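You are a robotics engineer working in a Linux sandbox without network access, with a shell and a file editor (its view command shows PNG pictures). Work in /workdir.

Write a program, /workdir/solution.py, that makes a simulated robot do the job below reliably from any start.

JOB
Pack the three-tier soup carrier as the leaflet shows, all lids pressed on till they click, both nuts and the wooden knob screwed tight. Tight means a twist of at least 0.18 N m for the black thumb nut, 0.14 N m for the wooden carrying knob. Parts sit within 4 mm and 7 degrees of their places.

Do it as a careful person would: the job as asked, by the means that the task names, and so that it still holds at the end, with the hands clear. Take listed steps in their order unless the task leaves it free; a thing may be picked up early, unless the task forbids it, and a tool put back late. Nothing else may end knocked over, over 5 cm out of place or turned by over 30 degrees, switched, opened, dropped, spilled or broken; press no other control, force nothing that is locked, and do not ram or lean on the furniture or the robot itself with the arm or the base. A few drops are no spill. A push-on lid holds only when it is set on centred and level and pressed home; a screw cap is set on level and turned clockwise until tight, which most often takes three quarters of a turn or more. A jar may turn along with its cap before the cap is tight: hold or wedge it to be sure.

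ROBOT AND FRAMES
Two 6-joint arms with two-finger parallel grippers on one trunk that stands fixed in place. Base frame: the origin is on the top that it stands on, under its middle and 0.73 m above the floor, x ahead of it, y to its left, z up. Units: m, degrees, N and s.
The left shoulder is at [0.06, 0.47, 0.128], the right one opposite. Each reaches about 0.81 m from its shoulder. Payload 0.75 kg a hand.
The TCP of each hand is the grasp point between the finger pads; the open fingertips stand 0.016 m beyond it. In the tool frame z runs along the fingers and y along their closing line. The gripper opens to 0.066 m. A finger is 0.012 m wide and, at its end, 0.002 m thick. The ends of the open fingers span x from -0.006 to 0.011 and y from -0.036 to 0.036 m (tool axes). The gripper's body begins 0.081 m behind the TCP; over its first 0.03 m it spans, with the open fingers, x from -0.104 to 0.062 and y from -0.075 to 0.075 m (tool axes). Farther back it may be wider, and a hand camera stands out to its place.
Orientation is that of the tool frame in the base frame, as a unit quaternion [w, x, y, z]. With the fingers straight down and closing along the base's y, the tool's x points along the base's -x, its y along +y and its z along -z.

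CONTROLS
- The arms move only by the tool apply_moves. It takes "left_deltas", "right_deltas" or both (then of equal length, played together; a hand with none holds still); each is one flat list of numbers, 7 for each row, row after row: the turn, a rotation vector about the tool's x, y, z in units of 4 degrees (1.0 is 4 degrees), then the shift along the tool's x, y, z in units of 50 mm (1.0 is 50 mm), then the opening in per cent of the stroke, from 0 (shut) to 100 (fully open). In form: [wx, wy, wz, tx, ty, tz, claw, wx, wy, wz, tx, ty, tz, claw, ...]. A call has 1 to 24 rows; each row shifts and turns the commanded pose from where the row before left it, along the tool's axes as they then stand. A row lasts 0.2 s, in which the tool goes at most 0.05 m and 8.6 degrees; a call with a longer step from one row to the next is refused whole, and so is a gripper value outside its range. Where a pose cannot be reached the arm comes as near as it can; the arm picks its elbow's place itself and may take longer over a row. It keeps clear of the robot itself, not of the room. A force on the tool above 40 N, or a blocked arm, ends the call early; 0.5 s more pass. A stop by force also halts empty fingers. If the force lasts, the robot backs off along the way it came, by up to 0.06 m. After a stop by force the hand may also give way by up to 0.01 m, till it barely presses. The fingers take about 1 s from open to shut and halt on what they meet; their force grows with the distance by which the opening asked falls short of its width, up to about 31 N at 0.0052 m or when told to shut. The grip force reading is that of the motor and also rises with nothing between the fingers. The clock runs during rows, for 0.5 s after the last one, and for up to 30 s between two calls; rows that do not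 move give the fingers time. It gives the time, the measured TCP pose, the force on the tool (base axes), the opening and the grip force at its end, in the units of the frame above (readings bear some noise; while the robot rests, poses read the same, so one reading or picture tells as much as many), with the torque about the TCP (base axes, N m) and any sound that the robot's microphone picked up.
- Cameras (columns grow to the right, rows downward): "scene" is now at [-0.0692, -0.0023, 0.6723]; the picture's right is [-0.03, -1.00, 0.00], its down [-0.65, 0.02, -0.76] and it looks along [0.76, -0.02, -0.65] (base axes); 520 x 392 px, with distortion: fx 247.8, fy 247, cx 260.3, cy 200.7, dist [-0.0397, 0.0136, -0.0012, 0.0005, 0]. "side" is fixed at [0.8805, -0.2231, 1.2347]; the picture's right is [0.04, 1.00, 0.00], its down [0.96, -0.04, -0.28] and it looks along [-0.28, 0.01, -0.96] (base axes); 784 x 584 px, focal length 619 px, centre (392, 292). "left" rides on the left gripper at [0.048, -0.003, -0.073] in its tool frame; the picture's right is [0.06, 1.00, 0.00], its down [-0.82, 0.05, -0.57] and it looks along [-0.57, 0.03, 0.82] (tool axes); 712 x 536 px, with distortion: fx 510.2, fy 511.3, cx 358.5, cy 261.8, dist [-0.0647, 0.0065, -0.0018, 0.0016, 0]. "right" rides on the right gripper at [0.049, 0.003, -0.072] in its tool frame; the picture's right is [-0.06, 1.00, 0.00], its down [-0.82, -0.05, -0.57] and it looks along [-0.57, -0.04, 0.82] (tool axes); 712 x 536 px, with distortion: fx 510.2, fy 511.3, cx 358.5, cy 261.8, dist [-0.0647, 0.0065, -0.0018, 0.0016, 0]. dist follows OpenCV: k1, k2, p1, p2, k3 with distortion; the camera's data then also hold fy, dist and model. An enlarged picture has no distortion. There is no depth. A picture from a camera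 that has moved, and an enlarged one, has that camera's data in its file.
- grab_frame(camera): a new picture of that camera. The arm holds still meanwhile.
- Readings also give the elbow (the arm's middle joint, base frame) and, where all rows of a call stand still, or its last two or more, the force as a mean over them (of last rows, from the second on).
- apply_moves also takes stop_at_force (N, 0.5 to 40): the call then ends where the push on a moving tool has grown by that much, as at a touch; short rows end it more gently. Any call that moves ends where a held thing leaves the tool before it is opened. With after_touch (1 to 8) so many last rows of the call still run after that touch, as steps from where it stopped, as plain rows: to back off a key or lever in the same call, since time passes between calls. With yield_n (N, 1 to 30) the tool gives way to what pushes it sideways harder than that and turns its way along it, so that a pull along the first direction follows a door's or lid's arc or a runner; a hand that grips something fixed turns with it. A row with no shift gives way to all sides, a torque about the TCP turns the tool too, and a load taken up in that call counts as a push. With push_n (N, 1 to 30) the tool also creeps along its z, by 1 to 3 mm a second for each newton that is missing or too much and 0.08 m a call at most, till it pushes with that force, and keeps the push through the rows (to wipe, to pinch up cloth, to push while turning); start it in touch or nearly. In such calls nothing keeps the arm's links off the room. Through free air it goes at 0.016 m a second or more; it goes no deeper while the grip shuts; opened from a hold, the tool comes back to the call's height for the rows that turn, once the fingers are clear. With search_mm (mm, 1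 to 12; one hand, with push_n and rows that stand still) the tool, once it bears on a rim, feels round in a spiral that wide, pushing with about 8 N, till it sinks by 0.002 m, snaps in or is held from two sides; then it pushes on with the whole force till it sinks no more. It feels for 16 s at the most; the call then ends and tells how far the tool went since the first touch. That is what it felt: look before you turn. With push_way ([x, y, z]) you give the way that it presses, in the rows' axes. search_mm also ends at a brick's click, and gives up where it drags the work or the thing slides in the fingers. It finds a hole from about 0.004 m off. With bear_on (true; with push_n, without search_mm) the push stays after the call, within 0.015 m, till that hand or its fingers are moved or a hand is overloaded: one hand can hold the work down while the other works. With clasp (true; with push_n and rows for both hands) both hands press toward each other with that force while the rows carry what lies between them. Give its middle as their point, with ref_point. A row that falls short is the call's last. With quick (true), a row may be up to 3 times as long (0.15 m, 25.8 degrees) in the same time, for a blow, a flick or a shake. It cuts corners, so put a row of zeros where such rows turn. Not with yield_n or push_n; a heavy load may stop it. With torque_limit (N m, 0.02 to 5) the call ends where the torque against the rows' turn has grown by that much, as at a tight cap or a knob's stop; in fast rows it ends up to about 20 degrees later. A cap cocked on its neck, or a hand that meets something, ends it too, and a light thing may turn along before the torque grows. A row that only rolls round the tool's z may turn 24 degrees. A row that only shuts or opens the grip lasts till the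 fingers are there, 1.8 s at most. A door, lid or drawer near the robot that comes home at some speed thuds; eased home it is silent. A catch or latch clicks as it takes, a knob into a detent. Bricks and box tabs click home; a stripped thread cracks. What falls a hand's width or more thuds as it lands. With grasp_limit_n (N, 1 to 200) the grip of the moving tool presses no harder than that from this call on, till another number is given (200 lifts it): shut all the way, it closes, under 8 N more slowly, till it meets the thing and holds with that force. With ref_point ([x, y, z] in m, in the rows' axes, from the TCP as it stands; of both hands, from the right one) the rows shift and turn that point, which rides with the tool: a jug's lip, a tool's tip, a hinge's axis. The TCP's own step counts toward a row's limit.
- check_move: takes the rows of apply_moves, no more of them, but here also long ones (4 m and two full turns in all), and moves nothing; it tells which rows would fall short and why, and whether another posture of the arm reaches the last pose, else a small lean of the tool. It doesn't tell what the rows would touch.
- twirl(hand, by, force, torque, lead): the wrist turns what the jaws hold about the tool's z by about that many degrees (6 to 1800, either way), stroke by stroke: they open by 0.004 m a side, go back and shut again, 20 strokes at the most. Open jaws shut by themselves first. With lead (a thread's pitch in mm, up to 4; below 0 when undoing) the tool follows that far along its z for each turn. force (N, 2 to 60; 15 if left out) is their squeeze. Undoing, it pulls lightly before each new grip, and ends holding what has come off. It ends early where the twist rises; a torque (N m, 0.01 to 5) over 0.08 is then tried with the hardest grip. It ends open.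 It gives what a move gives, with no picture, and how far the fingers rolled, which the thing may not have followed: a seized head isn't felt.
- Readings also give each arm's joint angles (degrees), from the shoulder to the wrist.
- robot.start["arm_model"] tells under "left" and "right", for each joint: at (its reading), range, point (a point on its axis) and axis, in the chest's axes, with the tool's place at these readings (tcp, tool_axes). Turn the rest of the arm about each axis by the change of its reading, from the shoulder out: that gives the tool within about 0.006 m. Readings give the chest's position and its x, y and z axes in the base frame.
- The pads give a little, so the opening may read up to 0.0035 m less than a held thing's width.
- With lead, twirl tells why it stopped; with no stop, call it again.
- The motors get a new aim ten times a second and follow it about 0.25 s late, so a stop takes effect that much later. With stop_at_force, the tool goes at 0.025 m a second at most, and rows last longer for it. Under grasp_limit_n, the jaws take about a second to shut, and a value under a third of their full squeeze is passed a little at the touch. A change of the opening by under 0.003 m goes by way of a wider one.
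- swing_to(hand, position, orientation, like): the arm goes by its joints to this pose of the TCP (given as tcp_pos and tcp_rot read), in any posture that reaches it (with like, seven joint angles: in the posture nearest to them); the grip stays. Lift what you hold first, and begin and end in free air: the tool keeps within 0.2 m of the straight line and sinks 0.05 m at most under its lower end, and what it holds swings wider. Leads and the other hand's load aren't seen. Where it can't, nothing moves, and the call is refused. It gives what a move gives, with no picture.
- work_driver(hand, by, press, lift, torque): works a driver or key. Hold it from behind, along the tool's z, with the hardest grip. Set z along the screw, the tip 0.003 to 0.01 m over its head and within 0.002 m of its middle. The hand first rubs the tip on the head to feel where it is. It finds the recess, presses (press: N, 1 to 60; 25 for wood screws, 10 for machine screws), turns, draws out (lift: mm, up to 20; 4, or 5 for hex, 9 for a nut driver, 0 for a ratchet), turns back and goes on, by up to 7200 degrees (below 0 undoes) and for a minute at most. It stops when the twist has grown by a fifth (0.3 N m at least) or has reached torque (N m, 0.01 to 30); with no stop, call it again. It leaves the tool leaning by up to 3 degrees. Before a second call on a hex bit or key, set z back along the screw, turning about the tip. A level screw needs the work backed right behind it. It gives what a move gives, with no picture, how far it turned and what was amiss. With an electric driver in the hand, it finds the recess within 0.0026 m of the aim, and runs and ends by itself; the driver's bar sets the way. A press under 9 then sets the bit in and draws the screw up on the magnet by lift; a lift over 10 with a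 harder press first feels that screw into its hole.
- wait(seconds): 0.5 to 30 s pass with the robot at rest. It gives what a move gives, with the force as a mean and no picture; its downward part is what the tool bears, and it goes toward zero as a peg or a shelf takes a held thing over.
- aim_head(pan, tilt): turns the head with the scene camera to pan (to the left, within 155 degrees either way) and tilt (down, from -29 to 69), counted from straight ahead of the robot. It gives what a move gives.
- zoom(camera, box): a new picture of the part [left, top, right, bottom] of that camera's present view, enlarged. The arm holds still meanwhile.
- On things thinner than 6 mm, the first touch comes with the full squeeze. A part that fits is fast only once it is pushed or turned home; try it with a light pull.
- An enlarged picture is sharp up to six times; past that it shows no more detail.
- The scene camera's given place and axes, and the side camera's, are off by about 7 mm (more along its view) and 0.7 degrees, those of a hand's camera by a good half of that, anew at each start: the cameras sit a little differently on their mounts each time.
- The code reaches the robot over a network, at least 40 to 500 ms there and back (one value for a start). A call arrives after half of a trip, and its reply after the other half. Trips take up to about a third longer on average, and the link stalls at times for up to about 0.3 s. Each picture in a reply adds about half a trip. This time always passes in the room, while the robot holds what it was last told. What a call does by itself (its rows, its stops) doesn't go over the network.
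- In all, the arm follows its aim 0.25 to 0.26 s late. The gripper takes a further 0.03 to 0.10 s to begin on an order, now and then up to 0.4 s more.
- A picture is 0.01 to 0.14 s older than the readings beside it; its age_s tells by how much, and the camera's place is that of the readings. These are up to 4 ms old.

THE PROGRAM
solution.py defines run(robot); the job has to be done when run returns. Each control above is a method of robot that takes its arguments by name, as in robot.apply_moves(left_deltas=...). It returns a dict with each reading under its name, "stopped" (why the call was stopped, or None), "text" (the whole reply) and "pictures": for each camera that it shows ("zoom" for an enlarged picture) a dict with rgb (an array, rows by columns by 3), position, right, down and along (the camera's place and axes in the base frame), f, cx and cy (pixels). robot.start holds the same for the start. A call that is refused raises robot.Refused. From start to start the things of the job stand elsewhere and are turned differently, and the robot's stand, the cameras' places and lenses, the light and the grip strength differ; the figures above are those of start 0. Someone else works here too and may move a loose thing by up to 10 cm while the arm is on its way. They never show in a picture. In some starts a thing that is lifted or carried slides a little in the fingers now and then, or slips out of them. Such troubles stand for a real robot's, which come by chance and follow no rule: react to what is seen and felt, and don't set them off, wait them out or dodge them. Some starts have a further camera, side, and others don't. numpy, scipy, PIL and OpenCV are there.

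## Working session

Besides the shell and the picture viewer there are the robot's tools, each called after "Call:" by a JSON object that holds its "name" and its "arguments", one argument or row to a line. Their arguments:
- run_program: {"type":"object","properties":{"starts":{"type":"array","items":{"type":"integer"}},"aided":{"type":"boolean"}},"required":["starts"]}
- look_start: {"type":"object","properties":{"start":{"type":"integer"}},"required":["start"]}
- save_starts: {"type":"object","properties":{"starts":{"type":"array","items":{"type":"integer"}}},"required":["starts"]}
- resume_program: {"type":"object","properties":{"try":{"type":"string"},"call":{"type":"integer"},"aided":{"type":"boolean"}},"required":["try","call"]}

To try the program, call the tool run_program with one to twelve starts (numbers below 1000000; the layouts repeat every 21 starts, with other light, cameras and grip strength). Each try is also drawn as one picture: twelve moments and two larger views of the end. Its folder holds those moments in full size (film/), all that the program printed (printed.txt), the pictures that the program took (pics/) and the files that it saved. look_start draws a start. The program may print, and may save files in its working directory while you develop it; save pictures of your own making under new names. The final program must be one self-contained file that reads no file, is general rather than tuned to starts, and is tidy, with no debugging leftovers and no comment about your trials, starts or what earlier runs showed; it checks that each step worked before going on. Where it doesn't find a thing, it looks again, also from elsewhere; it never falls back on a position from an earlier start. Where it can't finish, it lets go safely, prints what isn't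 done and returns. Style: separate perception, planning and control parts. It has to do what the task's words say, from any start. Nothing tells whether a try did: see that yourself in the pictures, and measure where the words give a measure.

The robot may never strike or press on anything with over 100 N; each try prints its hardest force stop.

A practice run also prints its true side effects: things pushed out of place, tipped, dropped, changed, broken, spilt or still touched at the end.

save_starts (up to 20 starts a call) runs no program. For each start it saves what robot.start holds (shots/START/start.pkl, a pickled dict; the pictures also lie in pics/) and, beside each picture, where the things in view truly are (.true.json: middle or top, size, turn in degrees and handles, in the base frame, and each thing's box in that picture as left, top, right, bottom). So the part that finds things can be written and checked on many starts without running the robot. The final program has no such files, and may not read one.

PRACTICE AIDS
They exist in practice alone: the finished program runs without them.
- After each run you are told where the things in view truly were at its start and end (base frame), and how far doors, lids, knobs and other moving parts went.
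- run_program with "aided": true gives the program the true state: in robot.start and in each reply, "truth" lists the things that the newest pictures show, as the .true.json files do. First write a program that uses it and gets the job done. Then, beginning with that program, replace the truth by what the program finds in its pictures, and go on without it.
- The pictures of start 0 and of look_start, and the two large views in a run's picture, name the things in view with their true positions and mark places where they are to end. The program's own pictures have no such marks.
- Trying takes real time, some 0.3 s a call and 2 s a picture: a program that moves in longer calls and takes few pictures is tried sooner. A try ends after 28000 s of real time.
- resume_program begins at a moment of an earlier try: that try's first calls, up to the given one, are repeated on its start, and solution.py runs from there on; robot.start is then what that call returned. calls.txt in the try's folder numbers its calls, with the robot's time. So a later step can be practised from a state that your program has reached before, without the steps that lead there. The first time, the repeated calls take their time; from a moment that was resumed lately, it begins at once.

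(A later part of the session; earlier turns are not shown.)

```bash
cd /workdir && for s in 44 48 52 77 59 36 37 39 40 45 47 55; do echo "== $s"; grep -E "UNABLE|stopped|FIND|FOUND|leant|REFUSED" runs/037_start$s/log.txt | cut -c1-170 | head -14; done
```

```text
== 44
371 618s UNABLE the pot is not where it was ['f', 'take', 'inspect', 'check_standing']
374 621s FIND pot [614.2 -220.9 0.0]
377 625s FOUND pot [566.5 -255.6 9.0] tilt 0
894 1368s TEXT apply_moves ['stopped in row 10 (left hand): the torque grew by the amount asked; the commanded pose is now the measured one']
903 1383s TEXT apply_moves ['stopped in row 17 (left hand): the torque grew by the amount asked; the commanded pose is now the measured one']
912 1396s TEXT apply_moves ['stopped in row 18 (left hand): the torque grew by the amount asked; the commanded pose is now the measured one']
1047 1616s TEXT apply_moves ['stopped in row 13 (right hand): the torque grew by the amount asked; the commanded pose is now the measured one']
1056 1630s TEXT apply_moves ['stopped in row 20 (right hand): the torque grew by the amount asked; the commanded pose is now the measured one']
1065 1640s TEXT apply_moves ['stopped in row 4 (right hand): the torque grew by the amount asked; the commanded pose is now the measured one']
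1302 1984s TEXT apply_moves ['stopped in row 9 (right hand): the torque grew by the amount asked; the commanded pose is now the measured one']
1312 1998s TEXT apply_moves ['stopped in row 10 (right hand): the torque grew by the amount asked; the commanded pose is now the measured one']
1322 2009s TEXT apply_moves ['stopped in row 8 (right hand): the torque grew by the amount asked; the commanded pose is now the measured one']
== 48
486 771s UNABLE the pot lid is not where it was ['f', 'take', 'inspect', 'check_standing']
489 774s FIND pot lid [429.9 -224.7 0.0]
492 777s FOUND pot lid [488.8 -258.5 9.0] tilt 0
935 1378s TEXT apply_moves ['stopped in row 13 (right hand): the torque grew by the amount asked; the commanded pose is now the measured one']
944 1389s TEXT apply_moves ['stopped in row 8 (right hand): the torque grew by the amount asked; the commanded pose is now the measured one']
953 1398s TEXT apply_moves ['stopped in row 7 (right hand): the torque grew by the amount asked; the commanded pose is now the measured one']
1071 1588s TEXT apply_moves ['stopped in row 3 (left hand): the torque grew by the amount asked; the commanded pose is now the measured one']
1080 1600s TEXT apply_moves ['stopped in row 7 (left hand): the torque grew by the amount asked; the commanded pose is now the measured one']
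1089 1609s TEXT apply_moves ['stopped in row 7 (left hand): the torque grew by the amount asked; the commanded pose is now the measured one']
1112 1640s TEXT apply_moves ['heard: thud', 'stopped in row 21 (left hand): the held thing left the tool; the commanded pose is now the measured one']
1112 1640s UNABLE stopped in row 21 (left hand): the held thing left the tool; the commanded pose is now the measured one ['insert', 'travel', 'follow', 'play_through']
1115 1644s FIND spoon [334.8 -100.7 0.0]
1169 1756s UNABLE the spoon is nowhere to be seen ['recover', 'f', 'find_again', 'seek']
1211 1875s UNABLE the spoon is nowhere to be seen ['fill', 'bring', 'choose_part', 'seek']
== 52
1268 1658s UNABLE it does not come right ['run', 'f', 'complete', 'persist']
== 77
96 268s UNABLE the spoon is nowhere to be seen ['persist', 'f', 'find_things', 'seek']
709 1472s UNABLE the left hand is held up ['put_down', 'slide', 'follow', 'expect']
715 1481s UNABLE the left hand is held up ['put_down', 'slide', 'follow', 'expect']
720 1488s UNABLE the left hand is held up ['put_down', 'slide', 'follow', 'expect']
725 1497s UNABLE the left hand is held up ['put_down', 'slide', 'follow', 'expect']
735 1513s UNABLE the nut is not where it was ['put_down', 'leave', 'inspect', 'check_standing']
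738 1519s FIND nut [565.7 202.3 0.0]
741 1524s FOUND nut [559.0 305.5 9.0] tilt 0
744 1529s FIND yoke [420.6 200.8 0.0]
747 1534s FOUND yoke [400.3 314.0 18.3] tilt 2
769 1587s UNABLE the red tin is not where it was ['put_down', 'leave', 'inspect', 'check_standing']
== 59
97 226s UNABLE the spoon is nowhere to be seen ['persist', 'f', 'find_things', 'seek']
236 469s UNABLE the roll is not where it was ['f', 'take', 'inspect', 'check_standing']
239 474s FIND roll [428.2 -102.6 0.0]
242 477s FOUND roll [474.6 -132.5 9.0] tilt 0
712 1166s UNABLE the knob is not where it was ['f', 'take', 'inspect', 'check_standing']
740 1191s FIND nut [434.8 270.6 0.0]
743 1194s FOUND nut [415.2 214.7 9.0] tilt 0
746 1199s FIND nut [468.5 356.0 0.0]
749 1203s FOUND nut [470.8 287.5 8.9] tilt 0
752 1207s FIND phial [541.0 325.2 0.0]
755 1210s FOUND phial [507.7 250.0 9.0] tilt 0
758 1214s FIND knob [616.4 313.2 0.0]
761 1217s FOUND knob [578.3 207.0 9.0] tilt 0
795 1259s UNABLE the frame is not where it was ['insert', 'leave', 'inspect', 'check_standing']
== 36
171 325s UNABLE the roll is not where it was ['f', 'take', 'inspect', 'check_standing']
174 328s FIND roll [342.2 -258.7 0.0]
177 331s FOUND roll [405.5 -326.0 9.0] tilt 0
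972 1406s TEXT apply_moves ['stopped in row 3 (right hand): the torque grew by the amount asked; the commanded pose is now the measured one']
981 1421s TEXT apply_moves ['stopped in row 12 (right hand): the torque grew by the amount asked; the commanded pose is now the measured one']
990 1432s TEXT apply_moves ['stopped in row 12 (right hand): the torque grew by the amount asked; the commanded pose is now the measured one']
1101 1621s TEXT apply_moves ['stopped in row 20 (right hand): the torque grew by the amount asked; the commanded pose is now the measured one']
1119 1646s TEXT apply_moves ['stopped in row 3 (right hand): the torque grew by the amount asked; the commanded pose is now the measured one']
1128 1658s TEXT apply_moves ['stopped in row 7 (right hand): the torque grew by the amount asked; the commanded pose is now the measured one']
1137 1668s TEXT apply_moves ['stopped in row 8 (right hand): the torque grew by the amount asked; the commanded pose is now the measured one']
1313 1928s TEXT apply_moves ['stopped in row 3 (right hand): the torque grew by the amount asked; the commanded pose is now the measured one']
1322 1942s TEXT apply_moves ['stopped in row 11 (right hand): the torque grew by the amount asked; the commanded pose is now the measured one']
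1331 1950s TEXT apply_moves ['stopped in row 4 (right hand): the torque grew by the amount asked; the commanded pose is now the measured one']
== 37
222 491s UNABLE the roll is not in the hand as it should be ['bring', 'f', 'take', 'check_held']
224 494s FIND roll [349.0 8.2 0.0]
278 622s UNABLE the roll is nowhere to be seen ['recover', 'f', 'find_again', 'seek']
439 820s UNABLE the roll does not go in ['fill', 'bring', 'insert', 'grope']
730 1276s UNABLE the frame is not where it was ['insert', 'leave', 'inspect', 'check_standing']
1286 2158s TEXT apply_moves ['stopped in row 21 (left hand): the torque grew by the amount asked; the commanded pose is now the measured one']
1295 2174s TEXT apply_moves ['stopped in row 9 (left hand): the torque grew by the amount asked; the commanded pose is now the measured one']
1304 2185s TEXT apply_moves ['stopped in row 4 (left hand): the torque grew by the amount asked; the commanded pose is now the measured one']
1426 2419s TEXT apply_moves ['stopped in row 9 (right hand): the torque grew by the amount asked; the commanded pose is now the measured one']
1443 2448s TEXT apply_moves ['stopped in row 2 (right hand): the torque grew by the amount asked; the commanded pose is now the measured one']
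1452 2465s TEXT apply_moves ['stopped in row 11 (right hand): the torque grew by the amount asked; the commanded pose is now the measured one']
1461 2479s TEXT apply_moves ['stopped in row 11 (right hand): the torque grew by the amount asked; the commanded pose is now the measured one']
1633 2807s TEXT apply_moves ['stopped in row 9 (right hand): the torque grew by the amount asked; the commanded pose is now the measured one']
1642 2822s TEXT apply_moves ['stopped in row 15 (right hand): the torque grew by the amount asked; the commanded pose is now the measured one']
== 39
373 635s UNABLE the pot is not where it was ['f', 'take', 'inspect', 'check_standing']
376 638s FIND pot [528.1 -240.5 0.0]
379 642s FOUND pot [587.0 -205.6 9.0] tilt 0
855 1333s TEXT apply_moves ['stopped in row 5 (left hand): the torque grew by the amount asked; the commanded pose is now the measured one']
864 1350s TEXT apply_moves ['stopped in row 23 (left hand): the torque grew by the amount asked; the commanded pose is now the measured one']
873 1361s TEXT apply_moves ['stopped in row 6 (left hand): the torque grew by the amount asked; the commanded pose is now the measured one']
1009 1588s TEXT apply_moves ['stopped in row 3 (right hand): the torque grew by the amount asked; the commanded pose is now the measured one']
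1018 1602s TEXT apply_moves ['stopped in row 11 (right hand): the torque grew by the amount asked; the commanded pose is now the measured one']
1027 1613s TEXT apply_moves ['stopped in row 9 (right hand): the torque grew by the amount asked; the commanded pose is now the measured one']
1198 1891s TEXT apply_moves ['stopped in row 9 (right hand): the torque grew by the amount asked; the commanded pose is now the measured one']
1207 1903s TEXT apply_moves ['stopped in row 9 (right hand): the torque grew by the amount asked; the commanded pose is now the measured one']
1216 1915s TEXT apply_moves ['stopped in row 9 (right hand): the torque grew by the amount asked; the commanded pose is now the measured one']
== 40
890 1305s TEXT apply_moves ['stopped in row 23 (left hand): the torque grew by the amount asked; the commanded pose is now the measured one']
900 1318s TEXT apply_moves ['stopped in row 5 (left hand): the torque grew by the amount asked; the commanded pose is now the measured one']
909 1326s TEXT apply_moves ['stopped in row 4 (left hand): the torque grew by the amount asked; the commanded pose is now the measured one']
1026 1522s TEXT apply_moves ['stopped in row 4 (right hand): the torque grew by the amount asked; the commanded pose is now the measured one']
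1035 1536s TEXT apply_moves ['stopped in row 18 (right hand): the torque grew by the amount asked; the commanded pose is now the measured one']
1044 1545s TEXT apply_moves ['stopped in row 4 (right hand): the torque grew by the amount asked; the commanded pose is now the measured one']
1095 1603s UNABLE no hand can take the knob ['f', 'fill', 'bring', 'plan_move']
1095 1603s UNABLE no hand can take the knob ['f', 'fill', 'bring', 'plan_move']
1095 1603s UNABLE no hand can take the knob ['f', 'fill', 'bring', 'plan_move']
1095 1603s UNABLE no hand can take the knob ['f', 'fill', 'bring', 'plan_move']
1095 1603s UNABLE no hand can take the knob ['f', 'fill', 'bring', 'plan_move']
1095 1603s UNABLE no hand can take the knob ['f', 'fill', 'bring', 'plan_move']
== 45
97 251s UNABLE the nut is nowhere to be seen ['persist', 'f', 'find_things', 'seek']
955 1629s TEXT apply_moves ['stopped in row 13 (right hand): the torque grew by the amount asked; the commanded pose is now the measured one']
964 1646s TEXT apply_moves ['stopped in row 24 (right hand): the torque grew by the amount asked; the commanded pose is now the measured one']
973 1658s TEXT apply_moves ['stopped in row 6 (right hand): the torque grew by the amount asked; the commanded pose is now the measured one']
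1119 1950s TEXT apply_moves ['stopped in row 4 (right hand): the torque grew by the amount asked; the commanded pose is now the measured one']
1136 1978s TEXT apply_moves ['stopped in row 2 (right hand): the torque grew by the amount asked; the commanded pose is now the measured one']
1145 1992s TEXT apply_moves ['stopped in row 11 (right hand): the torque grew by the amount asked; the commanded pose is now the measured one']
1154 2006s TEXT apply_moves ['stopped in row 12 (right hand): the torque grew by the amount asked; the commanded pose is now the measured one']
1323 2284s TEXT apply_moves ['stopped in row 9 (right hand): the torque grew by the amount asked; the commanded pose is now the measured one']
1332 2297s TEXT apply_moves ['stopped in row 12 (right hand): the torque grew by the amount asked; the commanded pose is now the measured one']
1341 2307s TEXT apply_moves ['stopped in row 4 (right hand): the torque grew by the amount asked; the commanded pose is now the measured one']
== 47
198 455s TEXT swing_to ['stopped (right hand): the held thing left the tool; the commanded pose is now the measured one']
903 1747s TEXT apply_moves ['stopped in row 13 (left hand): the torque grew by the amount asked; the commanded pose is now the measured one']
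912 1764s TEXT apply_moves ['stopped in row 16 (left hand): the torque grew by the amount asked; the commanded pose is now the measured one']
922 1777s TEXT apply_moves ['stopped in row 4 (left hand): the torque grew by the amount asked; the commanded pose is now the measured one']
1057 2056s TEXT apply_moves ['stopped in row 12 (right hand): the torque grew by the amount asked; the commanded pose is now the measured one']
1066 2073s TEXT apply_moves ['stopped in row 15 (right hand): the torque grew by the amount asked; the commanded pose is now the measured one']
1075 2090s TEXT apply_moves ['stopped in row 15 (right hand): the torque grew by the amount asked; the commanded pose is now the measured one']
1322 2536s TEXT apply_moves ['stopped in row 8 (right hand): the torque grew by the amount asked; the commanded pose is now the measured one']
1331 2553s TEXT apply_moves ['stopped in row 17 (right hand): the torque grew by the amount asked; the commanded pose is now the measured one']
1340 2565s TEXT apply_moves ['stopped in row 4 (right hand): the torque grew by the amount asked; the commanded pose is now the measured one']
== 55
940 1338s TEXT apply_moves ['stopped in row 23 (right hand): the torque grew by the amount asked; the commanded pose is now the measured one']
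949 1351s TEXT apply_moves ['stopped in row 8 (right hand): the torque grew by the amount asked; the commanded pose is now the measured one']
958 1360s TEXT apply_moves ['stopped in row 4 (right hand): the torque grew by the amount asked; the commanded pose is now the measured one']
1083 1554s TEXT apply_moves ['stopped in row 5 (right hand): the torque grew by the amount asked; the commanded pose is now the measured one']
1092 1569s TEXT apply_moves ['stopped in row 18 (right hand): the torque grew by the amount asked; the commanded pose is now the measured one']
1101 1582s TEXT apply_moves ['stopped in row 19 (right hand): the torque grew by the amount asked; the commanded pose is now the measured one']
1275 1820s TEXT apply_moves ['stopped in row 23 (right hand): the torque grew by the amount asked; the commanded pose is now the measured one']
1284 1833s TEXT apply_moves ['stopped in row 11 (right hand): the torque grew by the amount asked; the commanded pose is now the measured one']
1293 1843s TEXT apply_moves ['stopped in row 8 (right hand): the torque grew by the amount asked; the commanded pose is now the measured one']
```

```bash
cd /workdir && cat src/i_control.py src/j_looking.py
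```

```text
from h_grips import *

# =============================================================================
# Control: the calls to the robot, and the soft joints
# =============================================================================

JOINT_SIGNS = {"left": np.array([-1, 1, 1, -1, 1, -1]), "right": np.ones(6)}
GIVE = np.array([0.2, 0.134, 0.102, 0.7, 0.9, 1.5]) * DEG
FRICTION = np.array([0.13, 0.18, 0.1, 0.15, 0.17, 0.19]) * DEG
LOADED_FRICTION = np.array([0, 0.074, 0.066, 0, 0, 0]) * DEG
JOINT_LEVERS = np.array([0.55, 0.55, 0.35, 0.2, 0.2, 0.08])
ROW_SHIFT, ROW_TURN, MOST_ROWS = 0.033, 6 * DEG, 24


def read_joints(reading, side, chain):
    """The joint angles that best agree with the rounded readings of joints, tool and elbow."""
    q = np.delete(reading[f"{side}_joint angles"], 2) * DEG * JOINT_SIGNS[side]
    read = make_pose(reading[f"{side}_tcp_pos"], Rotation.from_quat(np.roll(reading[f"{side}_tcp_rot"], -1)).as_matrix())
    tool, points, axes = chain.links(q)
    elbow = np.c_[np.cross(axes[:2], points[2] - points[0]).T, np.zeros((3, 4))]
    weights = np.repeat([10, 0.7, 10], 3)
    slopes = np.vstack([chain.jacobian(q), elbow]) * weights[:, None]
    misses = np.r_[difference(read, tool), reading[f"{side}_elbow"] - points[2]] * weights
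    return q + np.linalg.solve(slopes.T @ slopes + np.eye(6), slopes.T @ misses)


class Hand:
    """One arm with its gripper: what it was last told, what it holds, and the end at which it took that."""

    def __init__(self, side, arm):
        self.side, self.arm, self.held, self.grip, self.origin = side, arm, None, None, None
        self.aim, self.aim_known, self.opening = arm.q, False, FULL_OPENING

    @property
    def load(self):
        return self.held and (self.held.kind, self.held.relative)

    def lead(self, q, ways=0, push=(0, 0, 0)):
        """The aim that brings the joints, moving these ways, to q, with the tool pushing with that force."""
        torques = self.arm.chain.weight_torques(q, self.arm.load) - push @ self.arm.chain.jacobian(q)[:3]
        return q + ways * (FRICTION + LOADED_FRICTION * np.abs(torques)) - GIVE * torques

    def leads(self, postures):
        """The aims that take the joints through the postures and leave them at ease in the last."""
        steps = np.diff([self.arm.q, *postures], axis=0)
        ways = np.sign(steps) * (np.abs(steps) * JOINT_LEVERS > 0.03 * np.max(np.abs(steps) * JOINT_LEVERS, 1)[:, None])
        aims = [self.lead(q, way) for q, way in zip(postures, ways)]
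        return [*aims, aims[-1], self.lead(postures[-1])]

    def rows(self, aims):
        tools = [self.arm.chain.tool(aim) for aim in (self.aim, *aims)]
        steps = [inverse(before) @ after for before, after in zip(tools, tools[1:])]
        claw = min(100 * self.opening / FULL_OPENING, 100)
        return np.ravel([[*rotation_vector(step[:3, :3]) / (4 * DEG), *step[:3, 3] / 0.05, claw] for step in steps]).round(7).tolist()

    def efforts(self, path):
        """How many rows each step of a joint path takes at full speed."""
        tools = [self.arm.chain.tool(q) for q in path]
        changes = np.array([difference(*pair) for pair in zip(tools[1:], tools)])
        turns = np.maximum(norm(changes[:, 3:]), np.abs(np.diff(path, axis=0)).max(1) / 1.5)
        return np.maximum(norm(changes[:, :3]) / ROW_SHIFT, turns / ROW_TURN) + 1e-6


def paced(paths, speed):
    """Yields pieces of the hands' joint paths, row by row, that each start and end gently and fit in one call."""
    marks = np.r_[0, np.cumsum(np.max([hand.efforts(path) for hand, path in paths.items()], 0))] / speed
    pieces = int(np.ceil(marks[-1] / 18))
    for count in itertools.count(2):
        steps = np.minimum(np.minimum(np.arange(count), np.arange(count)[::-1]) * 0.28 + 0.16, 1)
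        if steps.sum() >= marks[-1] / pieces:
            break
    for piece in range(pieces):
        at = (piece + np.cumsum(steps) / steps.sum()) * marks[-1] / pieces
        yield {hand: list(np.transpose([np.interp(at, marks, joint) for joint in path.T])) for hand, path in paths.items()}


class Driver:
    """Makes the calls to the robot, and keeps the world's arms up to date with its readings."""

    def __init__(self, robot):
        self.robot, self.reading, self.clicks = robot, robot.start, 0
        arms, cameras = {}, {"scene": Camera("scene", None)}
        for side in SIDES:
            chain = Chain(np.add(self.reading["chest position"], self.reading["arm_model"][side]["point"][1]))
            arms[side] = ArmModel(chain, read_joints(self.reading, side, chain))
            mount = inverse(arms[side].pose) @ read_camera_pose(robot.grab_frame(camera=side)["pictures"][side])
            cameras[side] = Camera(side, mount, arms[side])
        self.world = World(arms, cameras)
        self.hands = {arm: Hand(side, arm) for side, arm in arms.items()}

    def call(self, name, **arguments):
        try:
            reply = getattr(self.robot, name)(**arguments)
        except self.robot.Refused as refusal:
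            for hand in self.hands.values():
                hand.aim_known = False
            raise Unable(f"the robot refused: {refusal}") from None
        self.clicks += any("heard" in line and ("snap" in line or "click" in line) for line in reply["text"].splitlines())
        if "clock" in reply:
            self.reading = reply
            for side, arm in self.world.arms.items():
                self.world.filter.move(arm, read_joints(reply, side, arm.chain), reply[f"{side}_opening"])
        return reply

    def play(self, aims, **options):
        """Sends each hand's aims as rows; returns why the call was stopped, or None."""
        stopped = self.call("apply_moves", **{f"{hand.side}_deltas": hand.rows(aims[hand]) for hand in aims}, **options)["stopped"]
        for hand in aims:
            hand.aim, hand.aim_known = (hand.arm.q, False) if stopped else (aims[hand][-1], hand.aim_known)
        return stopped

    def play_through(self, aims, **options):
        if stopped := self.play(aims, **options):
            raise Unable(stopped)

    def swing(self, hand, aim):
        """Gives the joints a new aim nearby. They keep to it more closely than to that of rows."""
        tool = hand.arm.chain.tool(aim)
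        reply = self.call("swing_to", hand=hand.side, position=tool[:3, 3].tolist(),
                          orientation=np.roll(Rotation.from_matrix(tool[:3, :3]).as_quat(), 1).tolist(),
                          like=list(self.reading[f"{hand.side}_joint angles"]))
        hand.aim, hand.aim_known = (hand.arm.q, False) if reply["stopped"] else (aim, True)

    def fix_aim(self, hand):
        """Tells the arm to stay where it is, which makes its commanded pose known."""
        self.swing(hand, hand.lead(hand.arm.q))

    def follow(self, legs, speed=1.0):
        """Moves through legs, each of which holds a joint path for the same hands."""
        batches = []
        for piece in (piece for paths in legs for piece in paced(paths, speed)):
            if batches and all(len(batches[-1][hand]) + len(piece[hand]) + 2 <= MOST_ROWS for hand in piece):
                batches[-1] = {hand: batches[-1][hand] + piece[hand] for hand in piece}
            else:
                batches.append(piece)
        for batch in batches:
            self.play_through({hand: hand.leads(postures) for hand, postures in batch.items()})
            for hand, postures in batch.items():
                self.expect(hand, postures[-1], 0.012)

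    def expect(self, hand, q, leeway):
        """Stops pressing on, and raises Unable, if the tool is not within leeway of where a posture has it."""
        if norm((hand.arm.tool(q) - hand.arm.pose)[:3, 3]) > leeway:
            self.fix_aim(hand)
            raise Unable(f"the {hand.side} hand is held up")

    def slide(self, hand, tool, speed=0.5):
        """Takes the tool straight to a pose."""
        path = line(hand.arm, tool)
        if path is None:
            raise Unable("the way is out of reach")
        self.follow([{hand: path}], speed)

    def lift(self, hand, height):
        """Takes the tool straight up to a height, or as near to it as the arm reaches."""
        if not hand.aim_known:
            self.fix_aim(hand)
        for rise in np.arange(height - hand.arm.pose[2, 3], 2 * MM, -4 * MM):
            if (path := line(hand.arm, shifted(hand.arm.pose, rise * UP))) is not None:
                return self.follow([{hand: path}], 0.4)

    def travel(self, hand, tool):
        """Takes the tool to a pose, clear of everything."""
        if not hand.aim_known:
            self.fix_aim(hand)
        q = posture_for(hand.arm, tool)
        if np.abs(q - hand.arm.q).max() < DEG:
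            return
        paths = route(Room(self.world, hand.arm), hand.arm.q, q, max(hand.opening, hand.arm.opening), hand.load)
        self.follow([{hand: path} for path in paths], 0.6 if hand.held and hand.held.kind.mass > 0.1 else 1.0)

    def settle(self, hand, tool, points, across, upward=1.4 * MM, attempts=14):
        """Nudges the joints until some points, given in the tool frame, are about where that pose has them."""
        arm, goal = hand.arm, posture_for(hand.arm, tool)
        extra = np.zeros((3, 6))
        for attempt in range(attempts):
            misses = (apply(arm.pose, points) - apply(tool, points)) / [across, across, upward]
            if max(norm(misses[:, :2]).max(), np.abs(misses[:, 2]).max()) < 1 + 0.06 * attempt:
                break
            ways = (np.sign(goal - arm.q) * (np.abs(goal - arm.q) * JOINT_LEVERS > 0.3 * MM)).astype(int)
            self.swing(hand, hand.lead(goal, 0.95 * ways) + extra[ways, range(6)])
            extra[ways, range(6)] += np.clip(0.25 * (goal - arm.q), -0.1 * DEG, 0.1 * DEG) * np.abs(ways)
            if attempt:
                self.expect(hand, goal, 0.007)

    def sink(self, hand, depth):
        """Lowers or raises the tool by the shoulder alone, which leaves the other joints stuck where they are."""
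        self.swing(hand, hand.lead(hand.arm.lowered(hand.arm.q, depth), np.sign(depth) * SHOULDER))

    def rise(self, hand, height):
        """Takes the tool a little way straight up, keeping closely to its line."""
        if (q := hand.arm.nearest_joints(shifted(hand.arm.pose, height * UP))) is not None:
            self.swing(hand, hand.leads([q])[0])

    def relax(self, hands):
        self.play_through({hand: [hand.lead(hand.arm.q)] * 2 for hand in hands})

    def push(self, hand, force):
        """Presses straight down with that force."""
        self.swing(hand, hand.lead(hand.arm.q, SHOULDER, -UP * force))

    def roll(self, hand, angle, pace, **options):
        """Turns the wrist about the tool's z, by pace a row at the most; returns why it was stopped, or None."""
        count = int(abs(angle) / pace) + 1
        return self.play({hand: [hand.aim + WRIST_ROLL * angle * (row + 1) / count for row in range(count)]}, **options)

    def set_fingers(self, hands, opening, squeeze=200):
        for hand in hands:
            hand.opening = opening
        self.play_through({hand: [hand.aim] * 2 for hand in hands}, grasp_limit_n=squeeze)
from i_control import *

# =============================================================================
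# Control: looking
# =============================================================================

HEAD_TILT = 48
# The middles and half widths of the parts of the table of which the head takes enlarged pictures.
TILES = (((0.57, 0.33), 0.25), ((0.57, 0), 0.23), ((0.57, -0.33), 0.25), ((0.31, 0.3), 0.26), ((0.31, -0.3), 0.26))
# Where the right hand goes for the survey and where it looks from there; the left one mirrors it.
LOOKOUTS = (((0.32, -0.42), (0.43, -0.46)), ((0.445, -0.436), (0.62, -0.42)), ((0.5, -0.35), (0.42, -0.15)),
            ((0.43, -0.28), (0.62, -0.18)), ((0.45, -0.2), (0.5, -0.4)), ((0.33, -0.17), (0.6, 0.0)),
            ((0.32, -0.21), (0.4, -0.05)), ((0.29, -0.34), (0.33, -0.28)))
LOOKOUT_HEIGHT = 0.26


def lookout(place, target):
    """The tool pose over a place from which the hand's camera looks at a spot of the table."""
    way = np.subtract(target, place)
    pitch = np.arctan2(norm(way) + 0.048, LOOKOUT_HEIGHT + 0.073) - CAMERA_PITCH
    return make_pose([*place, LOOKOUT_HEIGHT], rot_z(np.arctan2(way[1], way[0])) @ rot_y(np.pi - pitch))


def own_lookout(hand, place, target):
    """The right hand's lookout, or its mirror image for the left."""
    return lookout(*np.multiply([place, target], [1, -np.sign(hand.arm.chain.shoulder[1])]))


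def lookouts_on(hand, spot):
    """Yields lookouts on a spot of the table from the hand's side, the steepest first."""
    shoulder = hand.arm.chain.shoulder[:2]
    for back, turn in itertools.product((0.1, 0.18, 0.26), (0, 0.3, -0.3)):
        reach = np.clip(norm(spot - shoulder) - back, 0.25, 0.52)
        yield lookout(shoulder + rot_z(turn)[:2, :2] @ unit(spot - shoulder) * reach, spot)


class Looker:
    """Takes pictures, from wherever they are needed, and hands them to the world."""

    def __init__(self, driver):
        self.driver, self.world, self.busy, self.strays = driver, driver.world, set(), set()
        driver.call("aim_head", pan=0, tilt=HEAD_TILT)
        self.frames = {camera: self.picture(camera) for camera in self.world.cameras.values()}
        self.head = self.world.cameras["scene"]
        self.head.relative = self.frames[self.head].pose

    def picture(self, camera, box=None):
        reply = self.driver.call("zoom", camera=camera.name, box=box) if box else self.driver.call("grab_frame", camera=camera.name)
        picture, arm = reply["pictures"]["zoom" if box else camera.name], camera.parent
        if arm:
            q = arm.chain.joints(camera.tool_at(read_camera_pose(picture), self.driver.reading[f"{camera.name}_tcp_pos"]))
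            self.world.filter.move(arm, arm.q if q is None else q, arm.opening)
        return View(picture, camera, {side: (arm.q, arm.opening) for side, arm in self.world.arms.items()})

    def preview(self, camera):
        """An old picture of the camera, set to where the camera is now."""
        view = self.frames[camera]
        view.postures = {}
        self.world.enter(view)
        return view

    def close_up(self, camera, middle, half_width):
        view = self.preview(camera)
        half = view.size / 2 * np.clip(half_width * view.f / view.depth(middle) / view.centre[0], 1 / 6, 1)
        centre = np.clip(view.project(middle), half, view.size - half)
        return self.picture(camera, np.r_[centre - half, centre + half].astype(int).tolist() if half[0] < 0.4 * view.size[0] else None)

    def look(self, thing, hand, all_eyes=False):
        """Looks at a thing and those around it, with the hand's camera or all; tells whether it is as believed.

        For a loose thing in its plain view, the hand's camera has the last word.
        """
        own = self.world.cameras[hand.side]
        confirmed, absent = set(), set()
        for camera in [own, *(other for other in self.frames if other is not own)]:
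            wanted = all_eyes or thing not in confirmed
            if camera is own or wanted and self.world.shown_share(self.preview(camera), thing) > 0.1:
                view = self.picture(own) if camera is own else self.close_up(camera, thing.middle, 0.13)
                self.world.enter(view)
                near = [other for other in self.world.known() if other.kind not in (BOARD, LEAFLET, RESTS) and (
                    other is thing or norm(other.middle - thing.middle) < 0.2 and self.world.guise(view, other))]
                fits = self.world.observe(view, near, thing)
                confirmed |= {other for other in near if fits[other].passable}
                absent |= {other for other in near if fits[other].absent and not other.parent}
                if camera is own and thing not in confirmed and not thing.parent and fits[thing].seen > 0.6:
                    break
        self.strays = (self.strays | absent) - confirmed
        return thing in confirmed

    def park(self, hand):
        self.driver.travel(hand, own_lookout(hand, (0.35, -0.41), (0.43, -0.1)))
        self.busy.discard(hand)

    def use(self, hand):
        """Gets the other hand out of this one's way."""
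        for other in self.busy - {hand}:
            self.park(other)
        self.busy.add(hand)

    def watch(self, hand):
        """Takes the other hand to where it sees this one's work."""
        for other in set(self.driver.hands.values()) - self.busy:
            self.busy.add(other)
            other.opening = FULL_OPENING
            self.go_to_any(other, watchpoints(self.world, other.arm, hand.held))

    def go_to_any(self, hand, poses):
        """Takes the tool to the first of the poses that it can get to; tells whether there was one."""
        for pose in poses:
            with contextlib.suppress(Unable):
                self.driver.travel(hand, pose)
                return True
        return False

    def tour(self, scatter=0.0):
        """Pictures of the whole table by the hands' cameras, from lookouts that are shifted at random by about scatter."""
        views = []
        for hand in (hand for hand in self.driver.hands.values() if not hand.held):
            self.use(hand)
            views += [self.picture(self.world.cameras[hand.side]) for pair in CHANCE.normal(LOOKOUTS, scatter)
                      if self.go_to_any(hand, [own_lookout(hand, *pair)])]
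            self.park(hand)
        return views

    def tiles(self):
        return [self.close_up(self.head, np.array([*middle, 0.02]), half_width) for middle, half_width in TILES]

    def seek(self, thing):
        """Seeks a thing all over the table, from other places each time."""
        self.world.complete(self.tour(0.03) + self.tiles())
        if not thing.found:
            raise Unable(f"the {thing.name} is nowhere to be seen")

    def find_again(self, thing):
        """Seeks a lost thing: near where it last was at first, and then everywhere."""
        middle = thing.last_spot
        self.strays.discard(thing)
        views, spots = [], middle[:2] + grid([-1.5] * 2, [1.5] * 2, 1) * SEARCH_CELL
        for hand in sorted(self.driver.hands.values(), key=lambda hand: norm(hand.arm.chain.shoulder - middle)):
            self.use(hand)
            if self.go_to_any(hand, lookouts_on(hand, middle[:2])):
                views += [self.picture(self.world.cameras[hand.side]), self.close_up(self.head, middle, 0.2)]
                self.world.complete(views, spots)
                if thing.found:
                    return
        self.seek(thing)

    def survey(self):
        """Looks over the whole table with all cameras, and finds the things on it."""
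        for hand in self.driver.hands.values():
            self.driver.lift(hand, LOOKOUT_HEIGHT)
            self.park(hand)
        overview, views = self.picture(self.head), self.tiles()
        spots = grid([0.3, -0.5, -MM], [0.7, 0.5, MM], 0.01)
        self.head.table_colour = table_colour([overview, *views], spots)
        self.world.sketch(overview, views)
        views += self.tour()
        for camera in (self.world.cameras[side] for side in SIDES):
            camera.table_colour = table_colour([view for view in views if view.camera is camera], spots)
        with self.world.looking_back():
            self.world.calibrate(views)
            self.world.review(views)
        self.world.complete(views)
```

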